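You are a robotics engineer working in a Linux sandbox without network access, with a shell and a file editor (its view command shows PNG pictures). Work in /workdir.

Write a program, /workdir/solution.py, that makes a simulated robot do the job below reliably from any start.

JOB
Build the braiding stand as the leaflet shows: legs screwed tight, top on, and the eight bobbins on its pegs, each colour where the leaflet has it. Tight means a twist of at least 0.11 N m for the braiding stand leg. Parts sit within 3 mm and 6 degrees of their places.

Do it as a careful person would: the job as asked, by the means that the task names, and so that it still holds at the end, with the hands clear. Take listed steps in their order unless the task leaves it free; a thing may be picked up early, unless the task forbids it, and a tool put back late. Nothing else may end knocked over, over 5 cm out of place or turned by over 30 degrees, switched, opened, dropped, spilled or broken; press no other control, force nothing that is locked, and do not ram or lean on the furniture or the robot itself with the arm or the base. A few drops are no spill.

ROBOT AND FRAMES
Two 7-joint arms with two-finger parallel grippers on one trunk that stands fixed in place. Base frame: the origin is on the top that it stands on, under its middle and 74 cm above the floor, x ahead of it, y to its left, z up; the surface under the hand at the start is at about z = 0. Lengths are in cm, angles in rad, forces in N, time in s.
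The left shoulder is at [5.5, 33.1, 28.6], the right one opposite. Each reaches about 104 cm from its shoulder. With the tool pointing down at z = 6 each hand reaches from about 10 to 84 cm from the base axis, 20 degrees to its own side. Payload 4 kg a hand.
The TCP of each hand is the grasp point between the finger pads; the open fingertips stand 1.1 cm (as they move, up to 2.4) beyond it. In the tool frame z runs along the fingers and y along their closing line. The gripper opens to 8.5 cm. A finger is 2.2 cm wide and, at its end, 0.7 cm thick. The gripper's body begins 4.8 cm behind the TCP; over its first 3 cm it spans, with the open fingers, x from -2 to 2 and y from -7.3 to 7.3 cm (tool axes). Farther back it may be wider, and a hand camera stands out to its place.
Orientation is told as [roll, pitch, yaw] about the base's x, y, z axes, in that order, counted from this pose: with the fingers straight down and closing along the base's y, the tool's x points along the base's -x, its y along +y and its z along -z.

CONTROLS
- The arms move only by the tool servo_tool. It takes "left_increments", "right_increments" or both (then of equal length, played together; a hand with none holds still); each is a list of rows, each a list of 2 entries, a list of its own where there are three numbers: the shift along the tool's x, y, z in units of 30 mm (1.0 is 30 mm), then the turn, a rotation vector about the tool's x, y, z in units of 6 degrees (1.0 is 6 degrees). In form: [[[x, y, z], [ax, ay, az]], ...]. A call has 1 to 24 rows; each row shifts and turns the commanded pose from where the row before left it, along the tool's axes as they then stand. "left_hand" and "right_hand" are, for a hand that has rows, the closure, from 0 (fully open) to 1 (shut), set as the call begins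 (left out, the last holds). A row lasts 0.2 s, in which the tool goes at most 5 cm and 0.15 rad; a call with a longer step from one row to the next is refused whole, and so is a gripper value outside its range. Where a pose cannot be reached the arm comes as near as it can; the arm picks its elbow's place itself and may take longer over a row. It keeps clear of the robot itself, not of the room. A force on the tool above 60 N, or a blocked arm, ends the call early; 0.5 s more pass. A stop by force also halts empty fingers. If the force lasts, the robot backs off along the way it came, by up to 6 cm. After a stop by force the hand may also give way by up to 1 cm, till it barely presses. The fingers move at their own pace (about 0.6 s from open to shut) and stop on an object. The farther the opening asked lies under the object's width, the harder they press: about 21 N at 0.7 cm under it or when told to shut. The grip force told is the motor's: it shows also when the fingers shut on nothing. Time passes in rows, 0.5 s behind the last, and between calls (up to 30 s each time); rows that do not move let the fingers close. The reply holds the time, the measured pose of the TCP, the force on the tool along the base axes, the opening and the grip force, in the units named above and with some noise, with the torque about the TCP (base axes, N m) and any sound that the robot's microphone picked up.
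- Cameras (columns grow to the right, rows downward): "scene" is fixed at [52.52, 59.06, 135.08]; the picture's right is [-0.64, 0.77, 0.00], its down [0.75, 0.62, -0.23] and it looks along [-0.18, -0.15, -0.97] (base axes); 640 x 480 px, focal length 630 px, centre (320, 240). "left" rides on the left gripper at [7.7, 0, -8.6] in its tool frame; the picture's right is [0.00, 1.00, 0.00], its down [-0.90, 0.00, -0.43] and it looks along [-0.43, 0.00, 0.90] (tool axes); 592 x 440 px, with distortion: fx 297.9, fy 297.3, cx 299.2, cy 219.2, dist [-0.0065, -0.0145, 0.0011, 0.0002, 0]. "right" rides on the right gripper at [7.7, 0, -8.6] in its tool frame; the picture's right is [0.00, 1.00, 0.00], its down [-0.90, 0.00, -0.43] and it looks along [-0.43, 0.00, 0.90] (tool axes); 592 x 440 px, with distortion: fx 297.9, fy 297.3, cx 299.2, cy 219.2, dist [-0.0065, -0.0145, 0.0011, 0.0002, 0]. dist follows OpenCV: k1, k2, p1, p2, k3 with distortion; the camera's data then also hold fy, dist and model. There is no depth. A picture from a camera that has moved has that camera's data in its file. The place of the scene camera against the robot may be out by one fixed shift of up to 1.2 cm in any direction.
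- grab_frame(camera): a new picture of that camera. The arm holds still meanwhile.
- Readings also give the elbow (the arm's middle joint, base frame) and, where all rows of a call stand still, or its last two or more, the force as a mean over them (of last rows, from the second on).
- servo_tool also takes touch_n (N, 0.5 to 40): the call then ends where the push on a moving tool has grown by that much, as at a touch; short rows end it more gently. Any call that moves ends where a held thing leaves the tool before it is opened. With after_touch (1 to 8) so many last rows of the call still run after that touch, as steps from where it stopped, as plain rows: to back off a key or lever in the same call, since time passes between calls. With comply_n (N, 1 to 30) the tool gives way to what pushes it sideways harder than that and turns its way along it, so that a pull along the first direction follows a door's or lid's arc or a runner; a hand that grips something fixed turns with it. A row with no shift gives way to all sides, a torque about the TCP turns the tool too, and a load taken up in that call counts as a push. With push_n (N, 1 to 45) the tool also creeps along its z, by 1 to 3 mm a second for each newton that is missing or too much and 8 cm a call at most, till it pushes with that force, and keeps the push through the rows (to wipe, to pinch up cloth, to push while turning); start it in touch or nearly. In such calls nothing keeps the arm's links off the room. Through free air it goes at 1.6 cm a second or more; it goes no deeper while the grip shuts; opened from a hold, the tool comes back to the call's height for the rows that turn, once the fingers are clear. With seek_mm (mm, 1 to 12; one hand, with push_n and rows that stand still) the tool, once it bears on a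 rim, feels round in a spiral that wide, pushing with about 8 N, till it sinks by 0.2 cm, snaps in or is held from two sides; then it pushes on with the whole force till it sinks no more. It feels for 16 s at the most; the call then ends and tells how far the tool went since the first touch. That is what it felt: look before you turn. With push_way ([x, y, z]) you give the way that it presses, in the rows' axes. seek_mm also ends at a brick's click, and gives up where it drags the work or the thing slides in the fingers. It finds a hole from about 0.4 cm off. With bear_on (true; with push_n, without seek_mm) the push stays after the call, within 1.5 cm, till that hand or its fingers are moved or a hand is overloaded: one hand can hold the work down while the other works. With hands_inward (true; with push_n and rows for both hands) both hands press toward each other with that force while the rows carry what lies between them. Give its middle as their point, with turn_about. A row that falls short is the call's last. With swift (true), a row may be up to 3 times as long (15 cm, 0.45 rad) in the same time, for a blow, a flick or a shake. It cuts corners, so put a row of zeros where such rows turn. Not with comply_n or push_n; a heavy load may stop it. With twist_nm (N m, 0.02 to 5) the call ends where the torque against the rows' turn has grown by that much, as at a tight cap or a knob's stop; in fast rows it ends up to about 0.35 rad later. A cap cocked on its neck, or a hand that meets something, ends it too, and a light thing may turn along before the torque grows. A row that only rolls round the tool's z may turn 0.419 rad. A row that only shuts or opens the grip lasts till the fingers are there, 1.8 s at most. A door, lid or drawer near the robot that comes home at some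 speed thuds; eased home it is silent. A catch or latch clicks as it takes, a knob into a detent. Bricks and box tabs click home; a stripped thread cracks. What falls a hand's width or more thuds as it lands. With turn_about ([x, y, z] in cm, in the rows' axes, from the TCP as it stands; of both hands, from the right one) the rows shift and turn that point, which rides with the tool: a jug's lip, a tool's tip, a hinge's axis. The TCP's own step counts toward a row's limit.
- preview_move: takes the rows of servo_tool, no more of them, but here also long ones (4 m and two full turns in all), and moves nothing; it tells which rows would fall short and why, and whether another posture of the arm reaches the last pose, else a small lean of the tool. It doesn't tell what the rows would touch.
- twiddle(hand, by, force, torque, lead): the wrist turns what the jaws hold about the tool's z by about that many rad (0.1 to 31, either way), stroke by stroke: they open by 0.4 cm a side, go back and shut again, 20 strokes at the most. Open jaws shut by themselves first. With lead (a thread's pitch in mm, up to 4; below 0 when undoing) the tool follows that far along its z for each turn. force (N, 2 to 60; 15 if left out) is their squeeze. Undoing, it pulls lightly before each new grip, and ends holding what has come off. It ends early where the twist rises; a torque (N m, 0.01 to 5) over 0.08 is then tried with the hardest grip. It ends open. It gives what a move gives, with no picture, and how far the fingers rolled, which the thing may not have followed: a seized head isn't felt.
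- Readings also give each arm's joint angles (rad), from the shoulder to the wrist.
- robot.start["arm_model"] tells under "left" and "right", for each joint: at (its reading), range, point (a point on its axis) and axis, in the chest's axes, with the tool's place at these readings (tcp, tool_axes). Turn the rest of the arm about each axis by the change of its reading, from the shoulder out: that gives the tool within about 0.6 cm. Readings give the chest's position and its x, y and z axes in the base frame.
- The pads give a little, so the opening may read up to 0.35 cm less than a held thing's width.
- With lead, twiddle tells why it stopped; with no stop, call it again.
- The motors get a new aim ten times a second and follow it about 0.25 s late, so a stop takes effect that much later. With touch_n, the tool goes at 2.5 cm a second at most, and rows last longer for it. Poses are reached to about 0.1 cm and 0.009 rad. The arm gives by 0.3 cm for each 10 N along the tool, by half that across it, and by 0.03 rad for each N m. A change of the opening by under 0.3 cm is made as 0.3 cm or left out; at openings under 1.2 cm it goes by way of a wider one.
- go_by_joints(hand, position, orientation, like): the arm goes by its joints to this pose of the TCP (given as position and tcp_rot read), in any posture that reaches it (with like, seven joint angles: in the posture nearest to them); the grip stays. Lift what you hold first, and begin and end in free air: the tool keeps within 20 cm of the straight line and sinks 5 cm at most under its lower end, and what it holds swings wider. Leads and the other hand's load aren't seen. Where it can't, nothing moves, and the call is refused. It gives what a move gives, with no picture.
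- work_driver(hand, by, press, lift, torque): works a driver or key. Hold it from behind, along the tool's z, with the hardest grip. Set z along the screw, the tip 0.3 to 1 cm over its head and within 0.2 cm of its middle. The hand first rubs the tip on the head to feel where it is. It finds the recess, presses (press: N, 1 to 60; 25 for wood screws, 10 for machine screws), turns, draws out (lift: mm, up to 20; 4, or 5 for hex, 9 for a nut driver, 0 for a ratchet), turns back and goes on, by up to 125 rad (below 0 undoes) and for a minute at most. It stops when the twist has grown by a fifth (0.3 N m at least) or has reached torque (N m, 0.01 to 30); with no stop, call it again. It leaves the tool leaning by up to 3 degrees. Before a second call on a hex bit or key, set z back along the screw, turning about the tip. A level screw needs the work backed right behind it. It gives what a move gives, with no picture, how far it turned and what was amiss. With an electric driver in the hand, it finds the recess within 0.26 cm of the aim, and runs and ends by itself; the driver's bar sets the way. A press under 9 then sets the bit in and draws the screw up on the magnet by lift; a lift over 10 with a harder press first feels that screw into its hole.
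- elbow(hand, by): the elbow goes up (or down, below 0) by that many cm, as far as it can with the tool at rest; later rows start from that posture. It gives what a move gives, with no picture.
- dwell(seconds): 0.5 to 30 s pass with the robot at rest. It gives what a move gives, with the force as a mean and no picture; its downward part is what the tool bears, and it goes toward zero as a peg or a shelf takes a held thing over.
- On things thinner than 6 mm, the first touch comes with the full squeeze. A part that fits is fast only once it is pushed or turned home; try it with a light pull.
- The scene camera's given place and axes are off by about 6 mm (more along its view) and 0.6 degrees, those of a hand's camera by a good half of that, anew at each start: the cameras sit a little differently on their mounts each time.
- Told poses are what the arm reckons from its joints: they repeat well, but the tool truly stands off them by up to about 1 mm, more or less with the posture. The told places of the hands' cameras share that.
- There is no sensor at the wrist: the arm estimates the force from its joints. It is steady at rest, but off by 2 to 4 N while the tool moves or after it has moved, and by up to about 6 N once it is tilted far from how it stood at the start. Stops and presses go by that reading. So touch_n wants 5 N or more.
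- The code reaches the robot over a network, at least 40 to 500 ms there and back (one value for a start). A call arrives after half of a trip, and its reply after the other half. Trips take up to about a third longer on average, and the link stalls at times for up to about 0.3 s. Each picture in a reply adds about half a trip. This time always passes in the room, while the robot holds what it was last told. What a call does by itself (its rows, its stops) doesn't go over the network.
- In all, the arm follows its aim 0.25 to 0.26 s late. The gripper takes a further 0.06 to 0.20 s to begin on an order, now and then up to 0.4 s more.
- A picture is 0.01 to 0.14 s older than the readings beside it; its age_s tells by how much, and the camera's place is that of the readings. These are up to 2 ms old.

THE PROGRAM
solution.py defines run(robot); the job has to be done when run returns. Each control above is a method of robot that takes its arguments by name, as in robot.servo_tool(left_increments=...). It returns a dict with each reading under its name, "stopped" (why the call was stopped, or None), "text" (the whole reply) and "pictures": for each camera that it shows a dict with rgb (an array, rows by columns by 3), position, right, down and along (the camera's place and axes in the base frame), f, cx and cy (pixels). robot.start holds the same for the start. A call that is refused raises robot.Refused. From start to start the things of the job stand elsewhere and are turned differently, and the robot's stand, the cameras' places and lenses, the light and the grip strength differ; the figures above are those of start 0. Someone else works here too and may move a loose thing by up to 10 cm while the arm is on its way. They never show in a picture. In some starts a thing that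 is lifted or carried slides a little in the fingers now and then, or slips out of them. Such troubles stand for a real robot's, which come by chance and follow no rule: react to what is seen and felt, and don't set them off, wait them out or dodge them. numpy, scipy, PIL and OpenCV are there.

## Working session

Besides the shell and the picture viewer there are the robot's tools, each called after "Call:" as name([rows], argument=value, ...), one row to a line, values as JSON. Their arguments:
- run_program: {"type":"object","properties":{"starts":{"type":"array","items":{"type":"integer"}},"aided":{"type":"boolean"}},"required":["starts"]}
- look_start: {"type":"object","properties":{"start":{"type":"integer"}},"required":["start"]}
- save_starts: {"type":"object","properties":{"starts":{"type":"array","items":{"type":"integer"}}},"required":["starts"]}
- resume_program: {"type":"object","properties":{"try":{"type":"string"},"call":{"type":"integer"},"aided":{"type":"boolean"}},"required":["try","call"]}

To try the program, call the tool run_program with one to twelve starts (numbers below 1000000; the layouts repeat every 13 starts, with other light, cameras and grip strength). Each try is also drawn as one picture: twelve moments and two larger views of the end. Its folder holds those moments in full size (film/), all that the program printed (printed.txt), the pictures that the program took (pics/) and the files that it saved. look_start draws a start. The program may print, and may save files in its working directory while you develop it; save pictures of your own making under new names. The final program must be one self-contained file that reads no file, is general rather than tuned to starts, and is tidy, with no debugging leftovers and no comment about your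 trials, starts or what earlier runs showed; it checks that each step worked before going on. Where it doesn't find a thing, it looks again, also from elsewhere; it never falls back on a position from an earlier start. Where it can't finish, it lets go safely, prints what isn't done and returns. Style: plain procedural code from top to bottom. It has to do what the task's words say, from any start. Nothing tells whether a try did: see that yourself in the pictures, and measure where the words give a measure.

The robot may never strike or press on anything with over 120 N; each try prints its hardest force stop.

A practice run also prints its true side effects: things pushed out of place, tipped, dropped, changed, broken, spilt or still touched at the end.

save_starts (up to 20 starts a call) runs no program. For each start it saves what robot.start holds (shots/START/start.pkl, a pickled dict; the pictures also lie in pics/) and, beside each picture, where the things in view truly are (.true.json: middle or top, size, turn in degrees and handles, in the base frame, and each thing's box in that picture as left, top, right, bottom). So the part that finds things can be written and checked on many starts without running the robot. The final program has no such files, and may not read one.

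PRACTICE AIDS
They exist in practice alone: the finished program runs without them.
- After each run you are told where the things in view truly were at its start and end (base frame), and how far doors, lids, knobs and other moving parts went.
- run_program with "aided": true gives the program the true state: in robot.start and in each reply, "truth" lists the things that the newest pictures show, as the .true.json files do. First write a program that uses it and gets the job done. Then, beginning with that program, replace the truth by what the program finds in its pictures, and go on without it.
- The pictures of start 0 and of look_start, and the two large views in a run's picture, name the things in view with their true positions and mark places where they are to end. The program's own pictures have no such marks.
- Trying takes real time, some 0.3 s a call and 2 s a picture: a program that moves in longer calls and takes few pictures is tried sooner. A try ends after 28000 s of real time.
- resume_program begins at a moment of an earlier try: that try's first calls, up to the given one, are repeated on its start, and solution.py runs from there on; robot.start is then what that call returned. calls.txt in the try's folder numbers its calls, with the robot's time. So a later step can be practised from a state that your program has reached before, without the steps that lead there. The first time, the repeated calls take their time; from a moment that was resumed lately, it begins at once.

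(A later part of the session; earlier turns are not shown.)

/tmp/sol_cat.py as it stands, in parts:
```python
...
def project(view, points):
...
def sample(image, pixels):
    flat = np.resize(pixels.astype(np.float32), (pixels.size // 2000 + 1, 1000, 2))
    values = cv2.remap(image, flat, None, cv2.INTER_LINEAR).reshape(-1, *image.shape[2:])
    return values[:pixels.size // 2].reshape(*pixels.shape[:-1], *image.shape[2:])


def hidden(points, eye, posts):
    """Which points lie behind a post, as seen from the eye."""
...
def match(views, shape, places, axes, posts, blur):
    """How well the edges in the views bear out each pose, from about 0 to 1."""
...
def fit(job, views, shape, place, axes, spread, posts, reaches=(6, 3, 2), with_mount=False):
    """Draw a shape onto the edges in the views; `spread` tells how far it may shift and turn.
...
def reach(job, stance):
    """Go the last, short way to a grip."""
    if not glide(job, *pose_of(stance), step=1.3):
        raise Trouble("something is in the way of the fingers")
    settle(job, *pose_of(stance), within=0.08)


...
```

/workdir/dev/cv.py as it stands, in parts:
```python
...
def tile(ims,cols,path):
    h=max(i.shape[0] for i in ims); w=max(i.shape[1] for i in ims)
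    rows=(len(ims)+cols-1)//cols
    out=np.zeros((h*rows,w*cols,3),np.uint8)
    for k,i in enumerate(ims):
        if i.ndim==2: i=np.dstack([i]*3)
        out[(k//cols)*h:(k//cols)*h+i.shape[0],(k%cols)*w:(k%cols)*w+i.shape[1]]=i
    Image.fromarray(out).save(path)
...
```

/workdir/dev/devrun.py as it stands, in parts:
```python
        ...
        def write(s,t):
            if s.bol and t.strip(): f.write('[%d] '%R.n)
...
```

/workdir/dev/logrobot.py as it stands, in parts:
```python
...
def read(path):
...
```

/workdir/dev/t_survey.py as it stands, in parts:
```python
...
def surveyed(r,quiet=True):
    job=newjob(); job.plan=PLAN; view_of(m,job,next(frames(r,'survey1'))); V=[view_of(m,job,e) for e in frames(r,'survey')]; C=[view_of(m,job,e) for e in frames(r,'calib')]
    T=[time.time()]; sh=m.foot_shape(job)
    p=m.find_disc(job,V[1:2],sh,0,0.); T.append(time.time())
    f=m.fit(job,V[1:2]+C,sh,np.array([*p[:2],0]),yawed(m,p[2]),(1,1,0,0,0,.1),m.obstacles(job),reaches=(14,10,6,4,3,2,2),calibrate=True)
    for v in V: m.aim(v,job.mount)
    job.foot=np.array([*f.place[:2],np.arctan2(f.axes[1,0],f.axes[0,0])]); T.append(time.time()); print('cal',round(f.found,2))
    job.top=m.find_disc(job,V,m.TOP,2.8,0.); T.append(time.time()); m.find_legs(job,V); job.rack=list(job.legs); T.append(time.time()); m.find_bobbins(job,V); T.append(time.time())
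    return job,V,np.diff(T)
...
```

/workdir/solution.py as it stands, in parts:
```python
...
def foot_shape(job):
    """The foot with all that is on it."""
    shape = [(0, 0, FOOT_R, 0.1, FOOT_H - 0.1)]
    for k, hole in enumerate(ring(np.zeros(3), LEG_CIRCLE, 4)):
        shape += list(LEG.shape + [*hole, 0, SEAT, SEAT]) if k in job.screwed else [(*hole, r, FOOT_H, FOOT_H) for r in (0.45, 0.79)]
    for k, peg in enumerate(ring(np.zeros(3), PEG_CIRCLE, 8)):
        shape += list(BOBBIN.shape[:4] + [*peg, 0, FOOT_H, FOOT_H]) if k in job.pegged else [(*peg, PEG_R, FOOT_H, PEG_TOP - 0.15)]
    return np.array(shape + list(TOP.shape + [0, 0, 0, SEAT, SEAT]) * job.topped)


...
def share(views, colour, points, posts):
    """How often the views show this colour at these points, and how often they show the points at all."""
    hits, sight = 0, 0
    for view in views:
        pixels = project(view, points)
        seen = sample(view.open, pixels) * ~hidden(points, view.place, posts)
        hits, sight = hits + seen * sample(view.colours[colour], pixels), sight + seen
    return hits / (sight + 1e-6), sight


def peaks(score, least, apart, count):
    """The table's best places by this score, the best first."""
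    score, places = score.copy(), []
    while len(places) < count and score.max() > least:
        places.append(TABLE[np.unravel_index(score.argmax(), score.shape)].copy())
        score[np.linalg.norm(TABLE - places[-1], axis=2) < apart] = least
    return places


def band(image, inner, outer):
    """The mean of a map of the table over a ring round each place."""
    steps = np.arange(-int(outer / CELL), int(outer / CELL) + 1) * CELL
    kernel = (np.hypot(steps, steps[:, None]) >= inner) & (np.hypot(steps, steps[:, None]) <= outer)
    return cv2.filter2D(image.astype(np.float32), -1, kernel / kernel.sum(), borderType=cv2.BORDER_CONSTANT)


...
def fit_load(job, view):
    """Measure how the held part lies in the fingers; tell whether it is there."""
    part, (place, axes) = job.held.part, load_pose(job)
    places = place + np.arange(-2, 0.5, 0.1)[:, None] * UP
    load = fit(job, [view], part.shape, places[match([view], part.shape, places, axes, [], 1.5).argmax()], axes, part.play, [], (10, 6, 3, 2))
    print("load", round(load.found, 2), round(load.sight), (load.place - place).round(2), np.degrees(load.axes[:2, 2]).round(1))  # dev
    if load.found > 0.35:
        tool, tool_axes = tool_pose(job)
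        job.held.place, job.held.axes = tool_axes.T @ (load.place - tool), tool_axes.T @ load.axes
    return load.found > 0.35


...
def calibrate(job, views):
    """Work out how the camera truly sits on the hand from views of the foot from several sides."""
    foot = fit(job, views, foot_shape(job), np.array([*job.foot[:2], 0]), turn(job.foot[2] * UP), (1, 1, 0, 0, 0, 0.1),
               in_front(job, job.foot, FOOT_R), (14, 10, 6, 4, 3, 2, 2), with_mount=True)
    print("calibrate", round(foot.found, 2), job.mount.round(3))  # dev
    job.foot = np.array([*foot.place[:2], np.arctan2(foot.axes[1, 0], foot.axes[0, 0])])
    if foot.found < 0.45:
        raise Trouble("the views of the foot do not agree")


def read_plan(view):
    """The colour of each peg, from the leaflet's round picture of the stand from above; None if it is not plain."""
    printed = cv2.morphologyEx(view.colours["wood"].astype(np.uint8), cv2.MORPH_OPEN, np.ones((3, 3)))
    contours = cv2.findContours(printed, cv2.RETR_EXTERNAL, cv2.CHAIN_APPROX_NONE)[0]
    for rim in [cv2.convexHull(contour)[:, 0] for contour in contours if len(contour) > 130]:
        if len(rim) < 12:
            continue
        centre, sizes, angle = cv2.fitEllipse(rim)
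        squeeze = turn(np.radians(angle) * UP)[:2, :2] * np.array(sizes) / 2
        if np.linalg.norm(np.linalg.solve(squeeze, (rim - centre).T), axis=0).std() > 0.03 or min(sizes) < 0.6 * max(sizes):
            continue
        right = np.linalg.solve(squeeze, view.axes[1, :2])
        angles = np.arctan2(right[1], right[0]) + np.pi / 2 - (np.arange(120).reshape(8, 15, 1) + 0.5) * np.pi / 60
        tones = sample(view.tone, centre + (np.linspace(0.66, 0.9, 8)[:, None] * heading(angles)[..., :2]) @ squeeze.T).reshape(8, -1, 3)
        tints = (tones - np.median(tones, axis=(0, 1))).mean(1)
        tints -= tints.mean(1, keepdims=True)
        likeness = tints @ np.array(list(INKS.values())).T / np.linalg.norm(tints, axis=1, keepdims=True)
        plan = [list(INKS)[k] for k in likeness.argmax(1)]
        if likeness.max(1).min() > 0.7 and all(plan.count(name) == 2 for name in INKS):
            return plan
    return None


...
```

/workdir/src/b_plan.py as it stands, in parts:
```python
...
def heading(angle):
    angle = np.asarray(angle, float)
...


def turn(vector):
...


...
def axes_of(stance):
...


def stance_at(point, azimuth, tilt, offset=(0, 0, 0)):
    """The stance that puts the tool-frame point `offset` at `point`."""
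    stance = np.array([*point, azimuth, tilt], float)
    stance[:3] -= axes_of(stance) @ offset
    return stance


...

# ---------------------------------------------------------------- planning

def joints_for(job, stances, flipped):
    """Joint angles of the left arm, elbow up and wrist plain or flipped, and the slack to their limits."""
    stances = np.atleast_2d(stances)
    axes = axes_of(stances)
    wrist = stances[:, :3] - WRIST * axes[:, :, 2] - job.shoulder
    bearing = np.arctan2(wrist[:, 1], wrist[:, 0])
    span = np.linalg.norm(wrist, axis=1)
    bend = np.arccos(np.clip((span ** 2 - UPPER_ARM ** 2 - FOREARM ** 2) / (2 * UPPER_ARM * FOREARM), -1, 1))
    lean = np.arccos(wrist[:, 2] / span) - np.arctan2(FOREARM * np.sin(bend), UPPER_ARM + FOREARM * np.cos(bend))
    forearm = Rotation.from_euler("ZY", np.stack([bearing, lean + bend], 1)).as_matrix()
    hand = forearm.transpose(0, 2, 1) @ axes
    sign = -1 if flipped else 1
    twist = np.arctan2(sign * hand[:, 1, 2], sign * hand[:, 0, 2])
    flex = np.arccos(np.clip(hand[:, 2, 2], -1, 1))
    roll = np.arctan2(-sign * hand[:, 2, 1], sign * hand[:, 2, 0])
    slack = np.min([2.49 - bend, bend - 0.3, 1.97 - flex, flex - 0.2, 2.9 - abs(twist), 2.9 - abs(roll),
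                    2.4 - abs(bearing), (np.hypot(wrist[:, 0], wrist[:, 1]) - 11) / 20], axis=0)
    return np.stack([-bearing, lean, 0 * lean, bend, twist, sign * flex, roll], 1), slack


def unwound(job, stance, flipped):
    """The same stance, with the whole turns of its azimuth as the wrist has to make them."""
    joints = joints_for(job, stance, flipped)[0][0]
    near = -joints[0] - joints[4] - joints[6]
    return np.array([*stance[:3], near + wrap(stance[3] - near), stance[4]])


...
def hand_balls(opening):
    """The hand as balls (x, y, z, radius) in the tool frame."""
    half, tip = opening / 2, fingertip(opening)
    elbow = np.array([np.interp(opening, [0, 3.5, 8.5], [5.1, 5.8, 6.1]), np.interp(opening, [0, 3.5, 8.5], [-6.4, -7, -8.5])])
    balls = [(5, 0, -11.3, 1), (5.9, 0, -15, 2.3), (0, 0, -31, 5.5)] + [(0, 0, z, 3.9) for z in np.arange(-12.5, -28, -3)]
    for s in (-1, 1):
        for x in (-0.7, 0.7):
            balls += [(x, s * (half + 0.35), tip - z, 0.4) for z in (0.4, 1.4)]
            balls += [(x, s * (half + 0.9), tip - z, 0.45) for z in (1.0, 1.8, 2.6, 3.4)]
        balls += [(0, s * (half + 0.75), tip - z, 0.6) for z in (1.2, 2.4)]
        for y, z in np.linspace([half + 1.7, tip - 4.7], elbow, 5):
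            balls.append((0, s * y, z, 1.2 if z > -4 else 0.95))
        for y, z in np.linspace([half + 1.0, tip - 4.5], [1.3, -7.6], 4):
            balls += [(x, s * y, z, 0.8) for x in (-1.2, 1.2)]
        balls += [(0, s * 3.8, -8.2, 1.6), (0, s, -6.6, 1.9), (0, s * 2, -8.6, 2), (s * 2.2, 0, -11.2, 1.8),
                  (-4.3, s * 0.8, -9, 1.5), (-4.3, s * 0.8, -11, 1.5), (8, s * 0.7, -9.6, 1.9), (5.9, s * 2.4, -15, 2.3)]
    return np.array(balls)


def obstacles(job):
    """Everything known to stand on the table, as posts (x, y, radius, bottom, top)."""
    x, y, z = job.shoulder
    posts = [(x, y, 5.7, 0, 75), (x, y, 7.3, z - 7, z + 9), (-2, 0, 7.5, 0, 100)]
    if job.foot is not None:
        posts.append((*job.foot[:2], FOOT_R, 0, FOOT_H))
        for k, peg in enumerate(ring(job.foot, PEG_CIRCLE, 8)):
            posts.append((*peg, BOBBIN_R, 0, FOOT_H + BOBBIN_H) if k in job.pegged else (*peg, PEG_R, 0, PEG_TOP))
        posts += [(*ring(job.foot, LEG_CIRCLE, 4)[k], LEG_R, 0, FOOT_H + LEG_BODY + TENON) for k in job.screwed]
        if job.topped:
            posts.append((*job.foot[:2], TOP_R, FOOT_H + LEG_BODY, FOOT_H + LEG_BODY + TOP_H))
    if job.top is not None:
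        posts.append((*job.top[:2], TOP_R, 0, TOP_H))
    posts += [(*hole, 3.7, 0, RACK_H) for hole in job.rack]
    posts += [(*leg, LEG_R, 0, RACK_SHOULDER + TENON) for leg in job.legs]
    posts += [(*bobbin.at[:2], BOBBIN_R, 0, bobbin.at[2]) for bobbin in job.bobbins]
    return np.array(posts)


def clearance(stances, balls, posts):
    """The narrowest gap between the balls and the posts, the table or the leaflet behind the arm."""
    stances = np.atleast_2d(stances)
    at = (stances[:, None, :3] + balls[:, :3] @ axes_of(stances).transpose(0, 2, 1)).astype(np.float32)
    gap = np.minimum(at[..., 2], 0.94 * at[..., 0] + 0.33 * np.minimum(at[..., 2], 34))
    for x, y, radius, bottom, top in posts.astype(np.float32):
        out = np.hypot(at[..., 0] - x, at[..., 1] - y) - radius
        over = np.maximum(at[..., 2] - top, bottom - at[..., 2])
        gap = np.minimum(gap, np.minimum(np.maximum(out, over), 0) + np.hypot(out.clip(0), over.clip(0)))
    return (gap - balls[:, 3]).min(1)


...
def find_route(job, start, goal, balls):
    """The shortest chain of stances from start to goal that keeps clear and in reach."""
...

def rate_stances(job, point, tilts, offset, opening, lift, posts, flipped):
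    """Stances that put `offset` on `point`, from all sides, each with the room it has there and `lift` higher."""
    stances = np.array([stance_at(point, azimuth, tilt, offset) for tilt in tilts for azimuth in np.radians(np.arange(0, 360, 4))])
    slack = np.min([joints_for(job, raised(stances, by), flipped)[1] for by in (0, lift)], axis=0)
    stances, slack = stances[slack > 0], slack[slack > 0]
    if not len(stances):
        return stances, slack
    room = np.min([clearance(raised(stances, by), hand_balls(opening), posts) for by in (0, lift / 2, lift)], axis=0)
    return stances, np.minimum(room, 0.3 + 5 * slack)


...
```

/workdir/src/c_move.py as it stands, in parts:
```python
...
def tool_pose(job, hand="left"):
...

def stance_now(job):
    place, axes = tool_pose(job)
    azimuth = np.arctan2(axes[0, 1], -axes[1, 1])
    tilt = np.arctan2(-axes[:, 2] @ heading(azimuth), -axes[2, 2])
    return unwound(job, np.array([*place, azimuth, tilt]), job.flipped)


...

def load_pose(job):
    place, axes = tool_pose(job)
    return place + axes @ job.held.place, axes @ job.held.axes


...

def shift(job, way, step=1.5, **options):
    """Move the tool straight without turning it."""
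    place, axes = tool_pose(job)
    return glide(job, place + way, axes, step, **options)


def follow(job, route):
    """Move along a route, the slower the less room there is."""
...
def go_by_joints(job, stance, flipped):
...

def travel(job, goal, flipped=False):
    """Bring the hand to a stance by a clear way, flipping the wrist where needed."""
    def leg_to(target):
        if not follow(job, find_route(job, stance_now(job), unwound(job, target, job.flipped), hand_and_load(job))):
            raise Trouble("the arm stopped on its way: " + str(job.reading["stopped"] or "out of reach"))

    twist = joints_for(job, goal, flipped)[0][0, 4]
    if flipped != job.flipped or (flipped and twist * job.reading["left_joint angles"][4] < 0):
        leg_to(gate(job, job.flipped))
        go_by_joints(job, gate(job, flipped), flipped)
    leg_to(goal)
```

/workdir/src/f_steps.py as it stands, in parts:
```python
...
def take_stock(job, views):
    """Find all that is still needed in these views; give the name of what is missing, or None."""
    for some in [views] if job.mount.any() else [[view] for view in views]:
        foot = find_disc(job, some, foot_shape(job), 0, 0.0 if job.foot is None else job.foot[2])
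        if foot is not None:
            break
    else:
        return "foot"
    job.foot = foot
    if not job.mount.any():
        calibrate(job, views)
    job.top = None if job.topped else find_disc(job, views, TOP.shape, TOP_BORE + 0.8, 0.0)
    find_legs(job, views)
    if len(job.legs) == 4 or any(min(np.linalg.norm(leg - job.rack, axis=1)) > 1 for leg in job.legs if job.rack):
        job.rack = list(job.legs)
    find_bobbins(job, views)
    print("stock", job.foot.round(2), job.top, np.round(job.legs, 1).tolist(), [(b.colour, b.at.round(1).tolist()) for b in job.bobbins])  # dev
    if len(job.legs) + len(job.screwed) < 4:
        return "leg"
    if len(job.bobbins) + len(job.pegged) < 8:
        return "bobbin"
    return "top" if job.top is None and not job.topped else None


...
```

View /workdir/v/a.png

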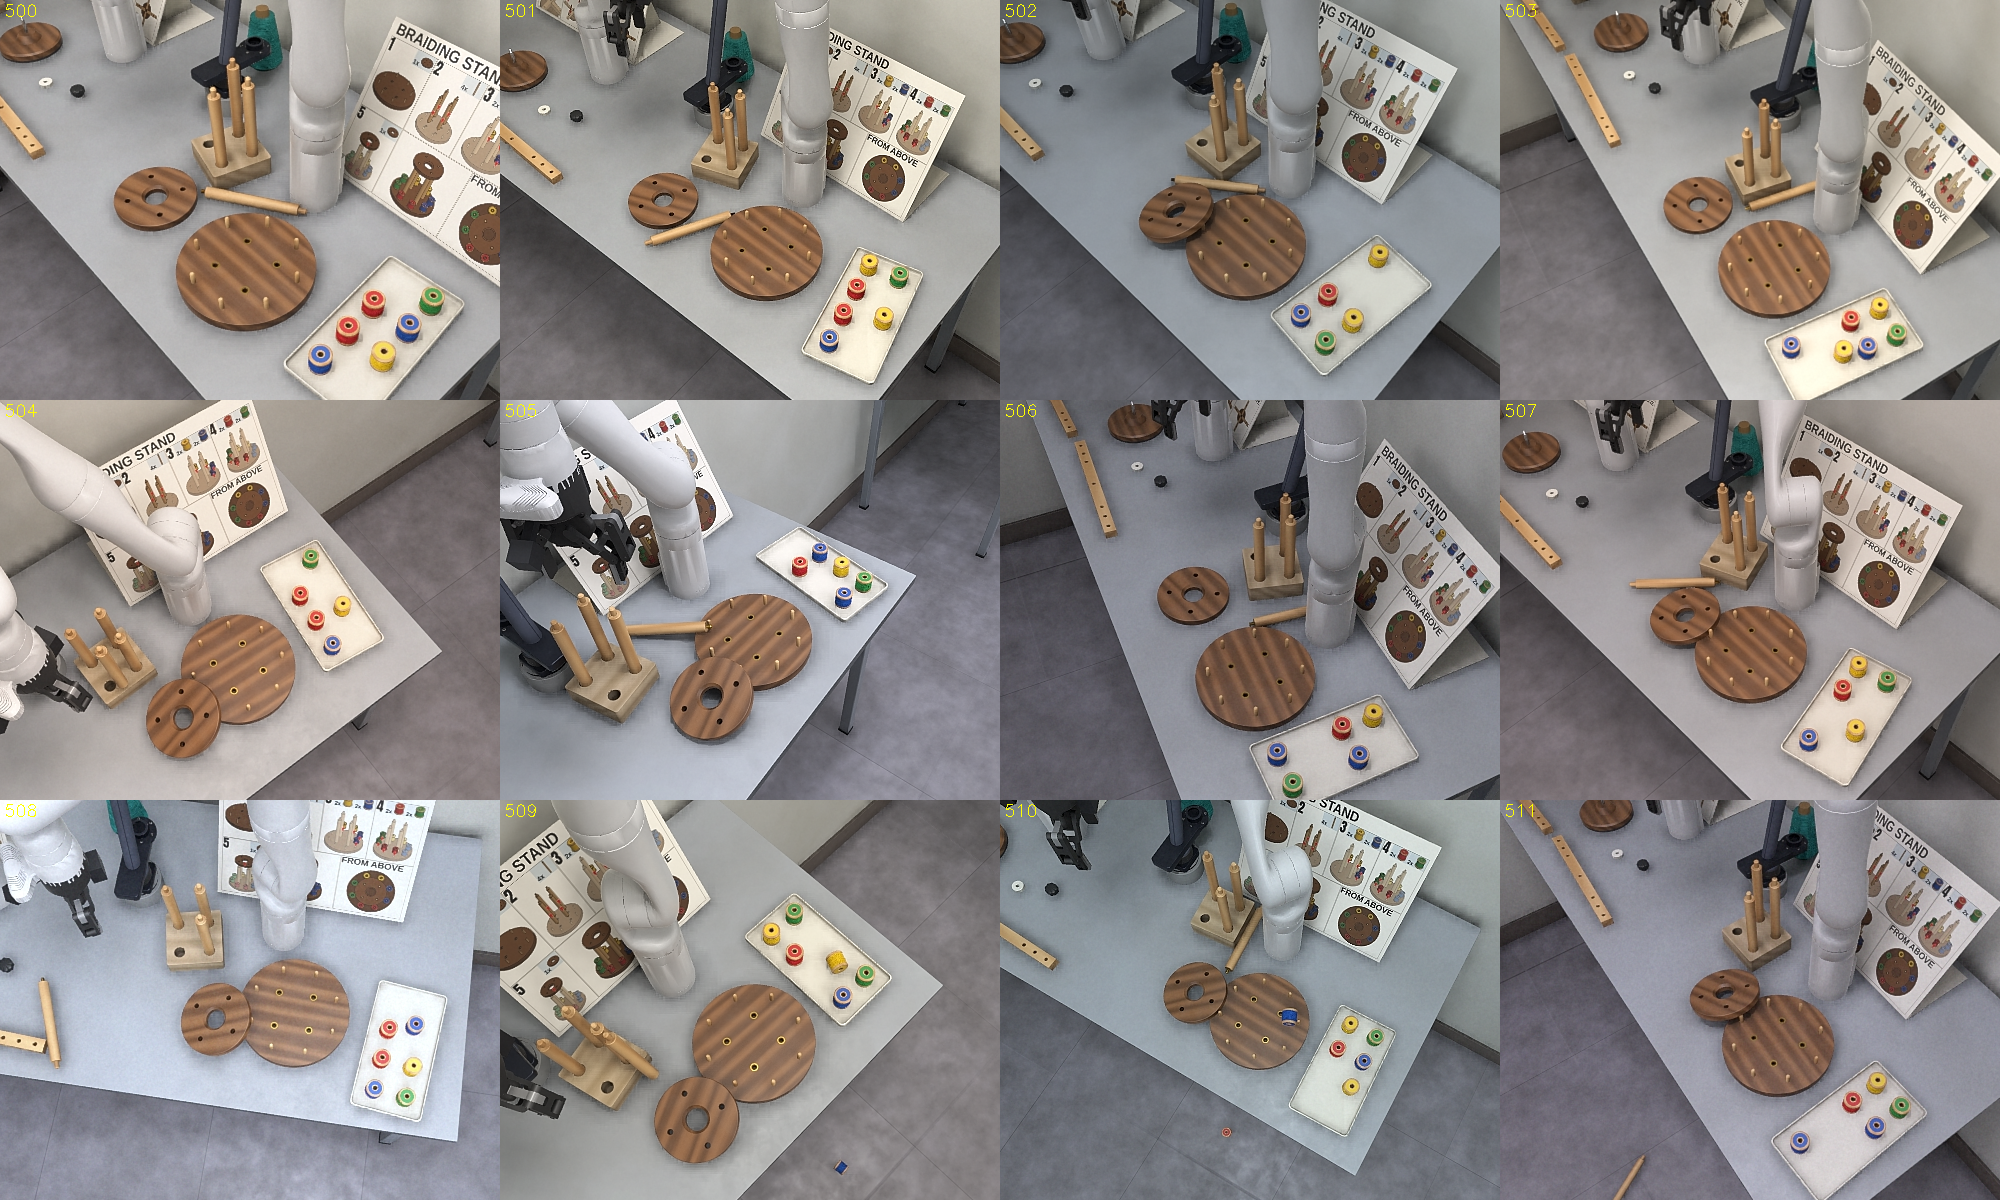

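```bash
cd /workdir; mkdir -p dev/src_v1; cp src/*.py dev/src_v1/
cat > src/a_head.py <<'E'
"""Build the braiding stand: four legs, eight bobbins, then the top.

The left arm does the work and finds everything with its own camera.
Lengths are in cm, angles in rad, all in the base frame unless said otherwise.

A "stance" is a tool pose with a level closing line: (x, y, z, azimuth, tilt).
The azimuth is the side that the camera is on; a negative tilt lifts that side.
A "post" is an upright cylinder: (x, y, radius, bottom, top). A "ball" is (x, y, z, radius).
A "thing" is a loose part with its colour and its pose (place and axes).
"""
from types import SimpleNamespace

import cv2
import numpy as np
from scipy.sparse import csr_matrix
from scipy.sparse.csgraph import dijkstra
from scipy.spatial.transform import Rotation

UP = np.array([0.0, 0.0, 1.0])
UPRIGHT = np.eye(3)

# The kit.
FOOT_R, FOOT_H = 11.8, 2.2
LEG_CIRCLE, PEG_CIRCLE = 5.2, 9.21
PEG_R, PEG_TOP = 0.38, 4.6
LEG_BODY, STUD, TENON = 18.0, 1.1, 1.6
PITCH, THREAD = 0.125, 0.375
SEAT = FOOT_H + LEG_BODY
RACK_H, RACK_SHOULDER, TRAY_FLOOR = 4.4, 19.9, 0.4
QUARTERS = [(np.cos(angle), np.sin(angle)) for angle in np.radians(np.arange(45, 360, 90))]
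EIGHTHS = [(np.cos(angle), np.sin(angle)) for angle in np.radians(np.arange(22.5, 360, 45))]

# The parts. A leg is measured from the shoulder under its tenon, the other parts from their undersides.
#   radius, low, high: its size          width, opening, lift: how it is gripped and lifted clear
#   seats: its places on the foot        within: how near to its seat it has to sit
#   shape: its edges, as posts           core: points that show its colour       balls: the room that it takes up
#   footing, play: how far it may shift and turn from where it is thought to be, standing and in the fingers
LEG = SimpleNamespace(
    name="leg", radius=1.1, low=-LEG_BODY - STUD, high=TENON, width=2.2, opening=4.4, lift=7.5, within=0.2,
    seats=np.array([(LEG_CIRCLE * x, LEG_CIRCLE * y, SEAT) for x, y in QUARTERS]),
    shape=np.array([(0, 0, 1.09, -17.9, -0.1), (0, 0, 0.5, 0, 1.39), (0, 0, 0.32, 1.6, 1.6)]),
    core=np.array([(0, 0, z) for z in np.linspace(-17, 1, 10)]),
    balls=np.array([(0, 0, z, 1.2) for z in np.linspace(-17.9, 0.5, 14)]),
    footing=(0.3, 0.3, 0.1, 0.01, 0.01, 0), play=(0.2, 0.2, 0.3, 0.01, 0.01, 0))
BOBBIN = SimpleNamespace(
    name="bobbin", radius=1.8, low=0, high=3.4, width=3.6, opening=4.8, lift=5, within=0.35,
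    seats=np.array([(PEG_CIRCLE * x, PEG_CIRCLE * y, FOOT_H) for x, y in EIGHTHS]),
    shape=np.array([(0, 0, 1.8, 2.95, 3.15), (0, 0, 1.6, 0.5, 2.9), (0, 0, 1.8, 0.25, 0.45)]
                   + [(0, 0, radius, 3.37, 3.37) for radius in (1.38, 0.65, 0.4)]),
    core=np.array([(x, y, z) for x, y in QUARTERS for z in (1.2, 2.2, 3.3)]),
    balls=np.array([(0, 0, 1.2, 1.9), (0, 0, 2.2, 1.9)]),
    footing=(0.3, 0.3, 0.2, 0, 0, 0), play=(0.2, 0.2, 0.3, 0.02, 0.02, 0))
TOP = SimpleNamespace(
    name="top", radius=7.8, low=0, high=1.6, width=5.9, opening=7.2, lift=5, within=0.3,
    seats=np.array([(0, 0, SEAT)]),
    shape=np.array([(0, 0, 7.78, 0.3, 1.45), (0, 0, 2.57, 1.58, 1.58)]
                   + [(LEG_CIRCLE * x, LEG_CIRCLE * y, 0.53, 1.58, 1.58) for x, y in QUARTERS]),
    core=np.array([(r * x, r * y, 1.6) for x, y in EIGHTHS for r in (3.4, 7)]),
    balls=np.array([(r * np.cos(a), r * np.sin(a), 0.8, 1.6) for r in (3, 6.6) for a in np.arange(0, 6.2, 0.39)]),
    footing=(0.5, 0.5, 0, 0, 0, 0.05), play=(0.3, 0.3, 0.3, 0.02, 0.02, 0.02))
ANY_WAY = (0.4, 0.4, 0.2, 0.08, 0.08, 0.08)

# The work: the order of inserts and pegs, the twist for the legs (N m), and how often a step is tried.
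HOLE_ORDER, PEG_ORDER = (1, 0, 2, 3), (4, 3, 2, 1, 0, 7, 6, 5)
TWIST = 0.15
TRIES = 7

# The arm.
UPPER_ARM, FOREARM, WRIST = 42.1, 31.4, 30.95
FULL_OPENING = 8.5
DOWN_POSE = np.diag([-1.0, 1.0, -1.0])
STILL = [[0, 0, 0], [0, 0, 0]]
ALL_ROUND = np.radians(np.arange(0, 360, 4))

# The grips: how far under its shoulder a leg is held, a bobbin's place between the pads and the height
# at which it is held, and the distance from the top's middle and the height at which the top is held.
LEG_GRIP = 1.4
PINCH, BOBBIN_GRIP = (0, 0, 1.6), 2.1
BOBBIN_TILTS = np.radians([-64, -58, -52, -46, -40, -34, -28])
TOP_GRIP, TOP_GRIP_Z = 4.73, 2.07

# Where the hand looks from: (bearing from the shoulder in degrees, distance, height), and stances for the leaflet.
LOOKOUTS = [(10, 25, 32), (-45, 25, 36), (-78, 23, 36), (62, 28, 32),
            (-22, 33, 33), (40, 36, 32), (85, 32, 30), (-62, 34, 37)]
READING_STANCES = [(14, 53, 23, 0.15, 0.75), (17, 48, 26, 0.0, 0.7), (14, 58, 22, 0.45, 0.8)]

# The pictures: each colour's range of hue and its least saturation, and the contrast of a faint edge.
HUES = {"wood": (11, 40, 0.16), "yellow": (41, 68, 0.3), "green": (90, 160, 0.22),
        "blue": (205, 250, 0.3), "red": (-22, 10, 0.3)}
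FAINT = 0.12
# How the leaflet's printed colours differ from the brown that they stand on.
INKS = {"yellow": (0.35, 0.46, -0.81), "blue": (-0.65, -0.1, 0.75),
        "red": (0.78, -0.6, -0.18), "green": (-0.76, 0.64, 0.12)}
# The part of the table that is searched.
CELL = 0.25
TABLE = np.dstack(np.meshgrid(np.arange(-4, 50, CELL), np.arange(-22, 82, CELL), 0.0, indexing="ij"))


class Trouble(Exception):
    """A step did not work."""
E
python - <<'E'
p='/workdir/src/b_plan.py'; s=open(p).read()
a=s.index('def stance_at('); b=s.index('# ---------------------------------------------------------------- planning')
s=s[:a]+'''def stances_at(points, azimuths, tilts, offset=(0, 0, 0)):
    """The stances that put the tool-frame point `offset` on one of the points, with each azimuth and tilt."""
    stances = np.array([(*point, azimuth, tilt) for point in np.atleast_2d(points)
                        for tilt in np.atleast_1d(tilts) for azimuth in np.atleast_1d(azimuths)], float)
    stances[:, :3] -= axes_of(stances) @ offset
    return stances


def raised(stance, by):
    return stance + [0, 0, by, 0, 0]


def bearing_of(way):
    return np.arctan2(way[..., 1], way[..., 0])


def patch(centre, radius, step):
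    """A level grid of places within `radius` of the centre."""
    steps = np.arange(-int(radius / step), int(radius / step) + 1) * step
    return centre + np.array([(x, y, 0) for x in steps for y in steps if np.hypot(x, y) <= radius])


# ---------------------------------------------------------------- what is where

def supposing(state, **changes):
    """A copy of the job or of a thing, with these changes."""
    return SimpleNamespace(**{**vars(state), **changes})


def loose(job, part):
    return [thing for thing in job.loose if thing.part is part]


def without(job, thing):
    return supposing(job, loose=[other for other in job.loose if other is not thing])


def stands(thing):
    return thing.axes[2, 2] > 0.995


def middle(thing):
    return thing.place + (thing.part.low + thing.part.high) / 2 * thing.axes[:, 2]


def balls_of(thing):
    balls = thing.part.balls
    return np.column_stack([thing.place + balls[:, :3] @ thing.axes.T, balls[:, 3]])


def posts_of(thing):
    x, y, z = thing.place
    if stands(thing):
        return [(x, y, thing.part.radius, z + thing.part.low, z + thing.part.high)]
    return [(x, y, radius, z - radius, z + radius) for x, y, z, radius in balls_of(thing)]


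def seats(job, part):
    """The places of a part on the foot."""
    return job.foot.place + part.seats @ job.foot.axes.T


def obstacles(job):
    """Everything known to stand on the table, as posts."""
    x, y, z = job.shoulder
    posts = [(x, y, 5.7, 0, 75), (x, y, 7.3, z - 7, z + 9), (-2, 0, 7.5, 0, 100)]
    if job.foot:
        posts.append((*job.foot.place[:2], FOOT_R, 0, FOOT_H))
        posts += [(x, y, PEG_R, z, PEG_TOP) for k, (x, y, z) in enumerate(seats(job, BOBBIN))
                  if ("bobbin", k) not in job.built]
        posts += [(x, y, part.radius, z + part.low, z + part.high) for part in (LEG, BOBBIN, TOP)
                  for k, (x, y, z) in enumerate(seats(job, part)) if (part.name, k) in job.built]
    posts += [(x, y, 3.7, 0, RACK_H) for x, y, _ in job.rack]
    return np.array(posts + [post for thing in job.loose for post in posts_of(thing)])


'''+s[b:]
a=s.index('def obstacles(job):\n    """Everything known to stand on the table, as posts (x'); b=s.index('def clearance(')
s=s[:a]+s[b:]
a=s.index('def rate_stances(');
s=s[:a]+'''def room_at(job, stances, opening, lift, flipped):
    """The room that the hand has at each stance and up to `lift` above it, less where the arm can hardly reach."""
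    slack = np.min([joints_for(job, raised(stances, by), flipped)[1] for by in (0, lift)], axis=0)
    room, near = np.full(len(stances), -5.0), slack > -0.03
    if near.any():
        balls, posts = hand_balls(opening), obstacles(job)
        gaps = [clearance(raised(stances[near], by), balls, posts) for by in (0, lift / 2, lift)]
        room[near] = np.min([*gaps, 0.3 + np.maximum(15 * slack[near].clip(max=0), -1) + 5 * slack[near]], axis=0)
    return room


def needs_flip(job, stances, flipped):
    """Whether the wrist has to be flipped or wound back on the way to each stance."""
    twist = joints_for(job, stances, flipped)[0][:, 4]
    return (flipped != job.flipped) | (flipped & (twist * job.reading["left_joint angles"][4] < 0))


def choose(job, stances, part, bonus, flip_cost=0.0):
    """The best of these stances at which the hand has room, and the wrist's posture for it; None if there is none."""
    options = []
    for flipped in (False, True):
        room = room_at(job, stances, part.opening, part.lift, flipped)
        scores = np.where(room > -0.15, room.clip(max=0.8) + bonus - flip_cost * needs_flip(job, stances, flipped), -99)
        options.append((scores.max(), stances[scores.argmax()], flipped))
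    score, stance, flipped = max(options, key=lambda option: option[0])
    print("choose", round(score, 2), stance.round(2), flipped)  # dev
    return (stance, flipped) if score > -20 else None


def gate(job, flipped):
    """A stance high in front of the arm, where the wrist is nearly straight and can be flipped."""
    return stances_at(job.shoulder + [29, 3, 25], 0.1, -1.38 if flipped else -0.52, (0, 0, -WRIST))[0]
'''
s=s.replace('''def unwound(job, stance, flipped):
    """The same stance, with the whole turns of its azimuth as the wrist has to make them."""
    joints = joints_for(job, stance, flipped)[0][0]
    near = -joints[0] - joints[4] - joints[6]
''','''def unwound(stance, joints):
    """The same stance, with the whole turns of its azimuth as the arm makes them at these joint angles."""
    near = joints[2] - joints[0] - joints[4] - joints[6]
''')
s=s.replace('"""The hand as balls (x, y, z, radius) in the tool frame."""','"""The hand as balls in the tool frame."""')
s=s.replace('bearing = np.arctan2(wrist[:, 1], wrist[:, 0])','bearing = bearing_of(wrist)')
open(p,'w').write(s)

p='/workdir/src/c_move.py'; s=open(p).read()
s=s.replace('''    return unwound(job, np.array([*place, azimuth, tilt]), job.flipped)
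''','''    return unwound([*place, azimuth, tilt], job.reading["left_joint angles"])


def way_to(job, stance):
    """A stance as the goal of a move, in the wrist's present posture."""
    return unwound(stance, joints_for(job, stance, job.flipped)[0][0])
''')
a=s.index('def load_pose(job)'); b=s.index('def shift(')
s=s[:a]+'''def load(job):
    """The held thing in the base frame."""
    place, axes = tool_pose(job)
    return supposing(job.held, place=place + axes @ job.held.place, axes=axes @ job.held.axes)


def in_hand(job, thing):
    """A thing in the tool frame."""
    place, axes = tool_pose(job)
    return supposing(thing, place=axes.T @ (thing.place - place), axes=axes.T @ thing.axes)


def hand_and_load(job):
    balls = hand_balls(job.reading["left_opening"])
    return np.vstack([balls, balls_of(job.held)]) if job.held else balls


'''+s[b:]
a=s.index('def travel(')
s=s[:a]+'''def go_round(job, goal):
    if not follow(job, find_route(job, stance_now(job), way_to(job, goal), hand_and_load(job))):
        raise Trouble("the arm stopped on its way: " + str(job.reading["stopped"] or "out of reach"))


def travel(job, goal, flipped=False):
    """Bring the hand to a stance by a clear way, flipping the wrist where needed."""
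    if needs_flip(job, goal, flipped)[0]:
        go_round(job, gate(job, job.flipped))
        go_by_joints(job, gate(job, flipped), flipped)
    go_round(job, goal)
'''
open(p,'w').write(s)
E
cat > src/e_find.py <<'E'
# ---------------------------------------------------------------- finding

def share(views, colour, points, posts):
    """How often the views show this colour at these points, and how often they show the points at all."""
    hits, sight = 0, 0
    for view in views:
        pixels = project(view, points)
        seen = sample(view.open, pixels) * ~hidden(points, view.place, posts)
        hits, sight = hits + seen * sample(view.colours[colour], pixels), sight + seen
    return hits / (sight + 1e-6), sight


def tint(views, thing, places, axes, posts):
    """The share of a thing's core that shows its colour, for each of these poses."""
    shown, sight = share(views, thing.colour, places[:, None] + thing.part.core @ axes.transpose(0, 2, 1), posts)
    return ((shown * sight).sum(1) + 1) / (sight.sum(1) + 2)


def band(image, inner, outer):
    """The mean of a map of the table over a ring round each place."""
    steps = np.arange(-int(outer / CELL), int(outer / CELL) + 1) * CELL
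    kernel = (np.hypot(steps, steps[:, None]) >= inner) & (np.hypot(steps, steps[:, None]) <= outer)
    return cv2.filter2D(image.astype(np.float32), -1, kernel / kernel.sum(), borderType=cv2.BORDER_CONSTANT)


def peaks(score, least, apart, count):
    """The table's best places by this score, the best first."""
    score, places = score.copy(), []
    while len(places) < count and score.max() > least:
        places.append(TABLE[np.unravel_index(score.argmax(), score.shape)].copy())
        score[np.linalg.norm(TABLE - places[-1], axis=2) < apart] = least
    return places


def bare(posts):
    """A map of where none of the posts stands on the table."""
    return np.all([np.hypot(TABLE[..., 0] - x, TABLE[..., 1] - y) > radius for x, y, radius, _, _ in posts], axis=0)


def best_views(views, point, posts):
    """The three views that show a place best."""
    def worth(view):
        return share([view], "wood", patch(point, 3, 1), posts)[1].mean() / np.linalg.norm(view.place - point)

    return sorted(views, key=worth)[-3:]


def spin(views, shape, place, axes, turns, posts):
    """The axes, turned about their own z by at most `turns`, that fit the views best."""
    options = axes @ turn(np.arange(-turns, turns + 0.01, 0.035)[:, None] * UP)
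    return options[match(views, shape, np.tile(place, (len(options), 1)), options, posts, 1.5).argmax()]


def foot_shape(job):
    """The foot with all that is on it."""
    shape = [(0, 0, FOOT_R, 0.1, FOOT_H - 0.1)]
    shape += [(x, y, radius, FOOT_H, FOOT_H) for k, (x, y, _) in enumerate(LEG.seats) for radius in (0.45, 0.79)
              if ("leg", k) not in job.built]
    shape += [(x, y, PEG_R, z, PEG_TOP - 0.15) for k, (x, y, z) in enumerate(BOBBIN.seats)
              if ("bobbin", k) not in job.built]
    shape += [post + [x, y, 0, z, z] for part in (LEG, BOBBIN, TOP) for k, (x, y, z) in enumerate(part.seats)
              for post in part.shape[:4] if (part.name, k) in job.built]
    return np.array(shape)


def fit_foot(job, views, foot, turns, reach, least):
    """The foot near this pose, or None if less than the share `least` of its edges shows."""
    shape, doubt = foot_shape(job), 0.0 if job.mount.any() else 1.0
    posts = [*obstacles(supposing(job, foot=None)), *(posts_of(load(job)) if job.held else [])]
    rim = fit(job, views, shape[:1], foot.place, UPRIGHT, (1, 1, doubt, 0, 0, 0),
              [*posts, *obstacles(supposing(job, foot=foot))[4:]], (reach, reach / 2))
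    axes = spin(views, shape[1:], rim.place, foot.axes, turns, posts)
    foot = fit(job, views, shape, rim.place, axes, (0.5, 0.5, doubt, 0, 0, 0.05), posts, (5, 3, 2))
    print("foot", round(foot.found, 2), round(foot.sight), round(rim.found, 2), foot.place.round(2), round(np.degrees(bearing_of(foot.axes[:, 0])), 1))  # dev
    return supposing(foot, place=foot.place * [1, 1, 0]) if foot.found > least and foot.sight > 60 else None


def find_foot(job, views):
    """Search the whole table for the foot."""
    wood = share(views, "wood", TABLE + FOOT_H * UP, obstacles(job)[:3])[0]
    axes = job.foot.axes if job.foot else UPRIGHT
    for place in peaks(band(wood, 0, FOOT_R - 0.5) - band(wood, FOOT_R + 0.6, FOOT_R + 2), 0.25, 2, 4):
        foot = fit_foot(job, views, SimpleNamespace(place=place, axes=axes), np.pi / 4, 14, 0.42)
        if foot:
            return foot
    return None


def calibrate(job, views):
    """Work out how the camera truly sits on the hand from views of the foot from several sides."""
    job.foot = fit(job, views, foot_shape(job), job.foot.place, job.foot.axes, (1, 1, 0, 0, 0, 0.1),
                   obstacles(supposing(job, foot=None)), (14, 10, 6, 4, 3, 2, 2), with_mount=True)
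    print("calibrate", round(job.foot.found, 2), job.mount.round(3))  # dev
    if job.foot.found < 0.45:
        job.mount = np.zeros(6)
        raise Trouble("the views of the foot do not agree")


def resting_poses(part, middles, floors, leans, sides):
    """The poses in which a part rests on one of the floors, leaning by these angles (degrees) to so many sides."""
    axes = turn([np.radians(lean) * heading(2 * np.pi * k / sides) for lean in leans for k in range(sides if lean else 1)])
    rise = abs(axes[:, 2, 2]).clip(0, 1)
    heights = np.array(floors)[:, None] + (part.high - part.low) / 2 * rise + part.radius * np.sqrt(1 - rise ** 2)
    places = (middles * [1, 1, 0])[:, None, None] + heights[..., None] * UP - (part.low + part.high) / 2 * axes[:, :, 2]
    return places.reshape(-1, 3), np.broadcast_to(axes, (*places.shape, 3)).reshape(-1, 3, 3)


def fit_thing(job, views, thing, places, axes, posts, starts=1, blur=1.2):
    """The thing as it fits the views best, starting from the likeliest of these poses; `found` tells how well."""
    part, axes = thing.part, np.broadcast_to(axes, (len(places), 3, 3))
    tints = tint(views, thing, places, axes, posts)
    likely = np.argsort(-tints)[:2500]
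    scores = match(views, part.shape, places[likely], axes[likely], posts, blur) + 0.3 * tints[likely]
    fits = []
    for _ in range(starts):
        best = likely[scores.argmax()]
        seen = supposing(thing, place=places[best], axes=axes[best])
        spread = part.footing if stands(seen) else ANY_WAY
        if part is TOP:
            seen = fit(job, views, part.shape[:2], seen.place, seen.axes, spread, posts, (12, 6, 3))
            seen.axes = spin(views, part.shape[2:], seen.place, seen.axes, np.pi / 4, posts)
        seen = supposing(thing, **vars(fit(job, views, part.shape, seen.place, seen.axes, spread, posts, (3.3 * blur, 3, 2))))
        seen.found *= seen.sight > 30 and tint(views, seen, seen.place[None], seen.axes[None], posts)[0] > 0.35
        fits.append(seen)
        scores[axes[likely, :, 2] @ axes[best, :, 2] > 0.99] -= 1
    seen = max(fits, key=lambda seen: seen.found)
    print(part.name, thing.colour, [round(float(f.found), 2) for f in fits], round(seen.sight), middle(seen).round(2), seen.axes[:, 2].round(2))  # dev
    return seen


def lacking(job, part, colour):
    """How many such parts are neither built in nor known to lie about."""
    built = [k for name, k in job.built if name == part.name and (part is not BOBBIN or job.plan[k] == colour)]
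    about = [thing for thing in loose(job, part) if thing.colour == colour]
    return (2 if part is BOBBIN else len(part.seats)) - len(built) - len(about)


def book(job, thing):
    """Note a thing that was found: as built in if it sits on a seat of its own, else as loose."""
    part = thing.part
    off = np.linalg.norm(seats(job, part) - thing.place, axis=1)
    seat = int(off.argmin())
    near = off[seat] < part.within + (THREAD if part is LEG else 0)
    if near and stands(thing) and (part is not BOBBIN or job.plan[seat] == thing.colour):
        job.built.add((part.name, seat))
    else:
        job.loose.append(thing)


def book_best(job, things, least):
    """Note the best of these fits, as many as are lacking, but no two in one place."""
    taken = []
    for thing in sorted(things, key=lambda thing: -thing.found):
        apart = all(np.linalg.norm(middle(thing) - middle(other)) > 2 for other in taken)
        if thing.found > least and apart and lacking(job, thing.part, thing.colour):
            taken.append(thing)
            book(job, thing)


def find_top(job, views):
    """Look for the top: flat or leaning on the table, or else on the legs."""
    top, posts = SimpleNamespace(part=TOP, colour="wood"), obstacles(job)
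    wood = share(views, "wood", TABLE + 2.5 * UP, posts[:3])[0] * bare(posts)
    score = band(wood, 2.8, TOP.radius - 0.5) - band(wood, TOP.radius + 0.6, TOP.radius + 2) - band(wood, 0, 1) / 2
    for centre, floors in [(centre, [0]) for centre in peaks(score, 0.15, 4, 3)] + [(job.foot.place, [SEAT, SEAT + TENON])]:
        if lacking(job, TOP, "wood"):
            poses = resting_poses(TOP, patch(centre, 3.5, 0.7), floors, (0, 9, 18, 27), 10)
            seen_best = best_views(views, centre + floors[0] * UP, posts)
            book_best(job, [fit_thing(job, seen_best, top, *poses, posts, 3, 2.5)], 0.45)


def find_standing_legs(job, views):
    """Look for legs that stand in the rack or in the foot."""
    leg, posts = SimpleNamespace(part=LEG, colour="wood"), obstacles(job)
    wood, sight = share(views, "wood", TABLE[::2, ::2, None] + np.arange(7, 20, 3)[:, None] * UP, posts[:3])
    solid = ((wood * sight).sum(2) > 0.85 * sight.sum(2)) & (sight.sum(2) > 3.5)
    solid = (cv2.resize(solid.astype(np.uint8), TABLE.shape[1::-1]) > 0) & bare(posts[:4])
    score = np.zeros(solid.shape)
    if solid.any():
        score[solid] = match(views, LEG.shape, TABLE[solid] + RACK_SHOULDER * UP, UPRIGHT, posts, 1.5)
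    guesses = [place + RACK_SHOULDER * UP for place in peaks(score, 0.1, 2.5, 8)]
    guesses += [seat + THREAD * UP for k, seat in enumerate(seats(job, LEG)) if job.rack and ("leg", k) not in job.built]
    for _ in range(lacking(job, LEG, "wood")):
        legs = [fit_thing(job, views, leg, patch(guess, 0.4, 0.12), UPRIGHT, obstacles(job)) for guess in guesses]
        best = max(legs, key=lambda leg: leg.found * min(leg.sight, 100), default=None)
        if best is None or best.found < 0.38:
            break
        book(job, best)
        guesses = [leg.place for leg in legs if np.linalg.norm(leg.place - best.place) > 3 and leg.found > 0.25]


def find_fallen_leg(job, views):
    """Look for a leg that lies on the table, or with one end on something."""
    leg, posts = SimpleNamespace(part=LEG, colour="wood"), obstacles(job)
    wood = share(views, "wood", TABLE + 1.6 * UP, posts)[0] * bare(posts + [0, 0, 0.5, 0, 0])
    places = peaks(band(wood, 0, 0.8), 0.55, 1.4, 70)
    if places:
        middles = np.vstack([patch(place, 0.8, 0.55) for place in places])
        poses = resting_poses(LEG, middles, [0], (76, 83, 90, 97, 104), 72)
        book_best(job, [fit_thing(job, views, leg, *poses, posts, 4, 2.5)], 0.42)


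def find_bobbins(job, views, colour):
    """Look for bobbins that stand or lie on the tray, the table or the foot."""
    bobbin, posts = SimpleNamespace(part=BOBBIN, colour=colour), obstacles(job)
    pegged = [(*seats(job, BOBBIN)[k, :2], 2.5, 0, 0) for name, k in job.built if name == "bobbin"]
    score = band(share(views, colour, TABLE + 2.8 * UP, posts)[0] * bare([*posts[:3], *pegged]), 0, 1.8)
    fits = []
    for centre in peaks(score, 0.15, 3.2, 4):
        if sum(seen.found > 0.5 for seen in fits) < lacking(job, BOBBIN, colour):
            poses = resting_poses(BOBBIN, patch(centre, 1.6, 0.3), (TRAY_FLOOR / 2, FOOT_H - 0.1), (0, 90), 24)
            fits.append(fit_thing(job, best_views(views, centre + 2 * UP, posts), bobbin, *poses, posts, 2, 1.6))
    book_best(job, fits, 0.38)


def take_stock(job, views):
    """Find all that is still needed in these views; give the name of what is missing, or None."""
    groups = [views] if job.mount.any() else [[view] for view in views]
    foot = next(filter(None, (find_foot(job, group) for group in groups)), None)
    if foot is None:
        return "foot"
    job.foot = foot
    if job.held:
        return None
    if not job.mount.any():
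        calibrate(job, views)
    job.loose = []
    if lacking(job, LEG, "wood"):
        find_standing_legs(job, views)
    racked = [leg.place for leg in loose(job, LEG)]
    if len(racked) == 4 or not job.rack:
        job.rack = racked
    find_top(job, views)
    for colour in INKS:
        find_bobbins(job, views, colour)
    if lacking(job, LEG, "wood"):
        find_fallen_leg(job, views)
    kinds = [(LEG, "wood"), *((BOBBIN, colour) for colour in INKS), (TOP, "wood")]
    print("stock", sorted(job.built), [(t.part.name[0] + t.colour[0], middle(t).round(1).tolist(), round(float(t.axes[2, 2]), 2)) for t in job.loose])  # dev
    return next((part.name for part, colour in kinds if lacking(job, part, colour)), None)


def fit_load(job, view):
    """Measure how the held part lies in the fingers; tell whether it is there."""
    thing = load(job)
    shape, places = thing.part.shape, thing.place + np.arange(-2, 0.5, 0.1)[:, None] * UP
    start = places[match([view], shape, places, thing.axes, [], 1.5).argmax()]
    seen = fit(job, [view], shape, start, thing.axes, thing.part.play, [], (10, 6, 3, 2))
    print("load", round(seen.found, 2), round(seen.sight), (seen.place - thing.place).round(2), np.degrees(seen.axes[:2, 2]).round(1))  # dev
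    if seen.found > 0.35:
        job.held = in_hand(job, supposing(thing, place=seen.place, axes=seen.axes))
    return seen.found > 0.35


E
python - <<'E'
s=open('/workdir/dev/src_v1/e_find.py').read()
open('/workdir/src/e_find.py','a').write(s[s.index('def read_plan'):])
E
cat dev/t_survey.py | head -50
```

```text
from data import *
import io,contextlib
m=load_src()
PLAN=['red','blue','blue','yellow','yellow','green','green','red']
def surveyed(r,quiet=True):
    job=newjob(); job.plan=PLAN; view_of(m,job,next(frames(r,'survey1'))); V=[view_of(m,job,e) for e in frames(r,'survey')]; C=[view_of(m,job,e) for e in frames(r,'calib')]
    T=[time.time()]; sh=m.foot_shape(job)
    p=m.find_disc(job,V[1:2],sh,0,0.); T.append(time.time())
    f=m.fit(job,V[1:2]+C,sh,np.array([*p[:2],0]),yawed(m,p[2]),(1,1,0,0,0,.1),m.obstacles(job),reaches=(14,10,6,4,3,2,2),calibrate=True)
    for v in V: m.aim(v,job.mount)
    job.foot=np.array([*f.place[:2],np.arctan2(f.axes[1,0],f.axes[0,0])]); T.append(time.time()); print('cal',round(f.found,2))
    job.top=m.find_disc(job,V,m.TOP,2.8,0.); T.append(time.time()); m.find_legs(job,V); job.rack=list(job.legs); T.append(time.time()); m.find_bobbins(job,V); T.append(time.time())
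    return job,V,np.diff(T)
if __name__=='__main__':
  for r in (sys.argv[1:] or R12+R13):
    o=io.StringIO()
    with contextlib.redirect_stdout(o): job,V,T=surveyed(r)
    tr=[t for v in V for t in v.truth]
    err=lambda n,p: min(np.linalg.norm(np.array(t['centre'][:2])-p[:2]) for t in named(tr,n))
    yaw=lambda n,p: np.degrees(m.wrap(np.radians(named(tr,n)[0]['yaw'])-p[2],np.pi/2))
    L=o.getvalue().split('\n'); g=lambda k,i:[float(l.split()[i]) for l in L if l.startswith(k)]
    print(r[4:],'foot %.2f %.1f top %.2f %.1f'%(err('foot',job.foot),yaw('foot',job.foot),err('top',job.top),yaw('top',job.top)),'legs',len(job.legs),'%.2f'%max(err('leg',l) for l in job.legs),'bob',len(job.bobbins),'%.2f'%max(err('bobbin',b.at) for b in job.bobbins),T.round(1),'q',g('disc',1),g('leg',2),min(g('bobbin',1)),len(g('bobbin',1)))
    if sys.argv[1:]: print(o.getvalue())
    for e in frames(r,'leaflet'): print('    ',m.read_plan(view_of(m,job,e))==PLAN)
```

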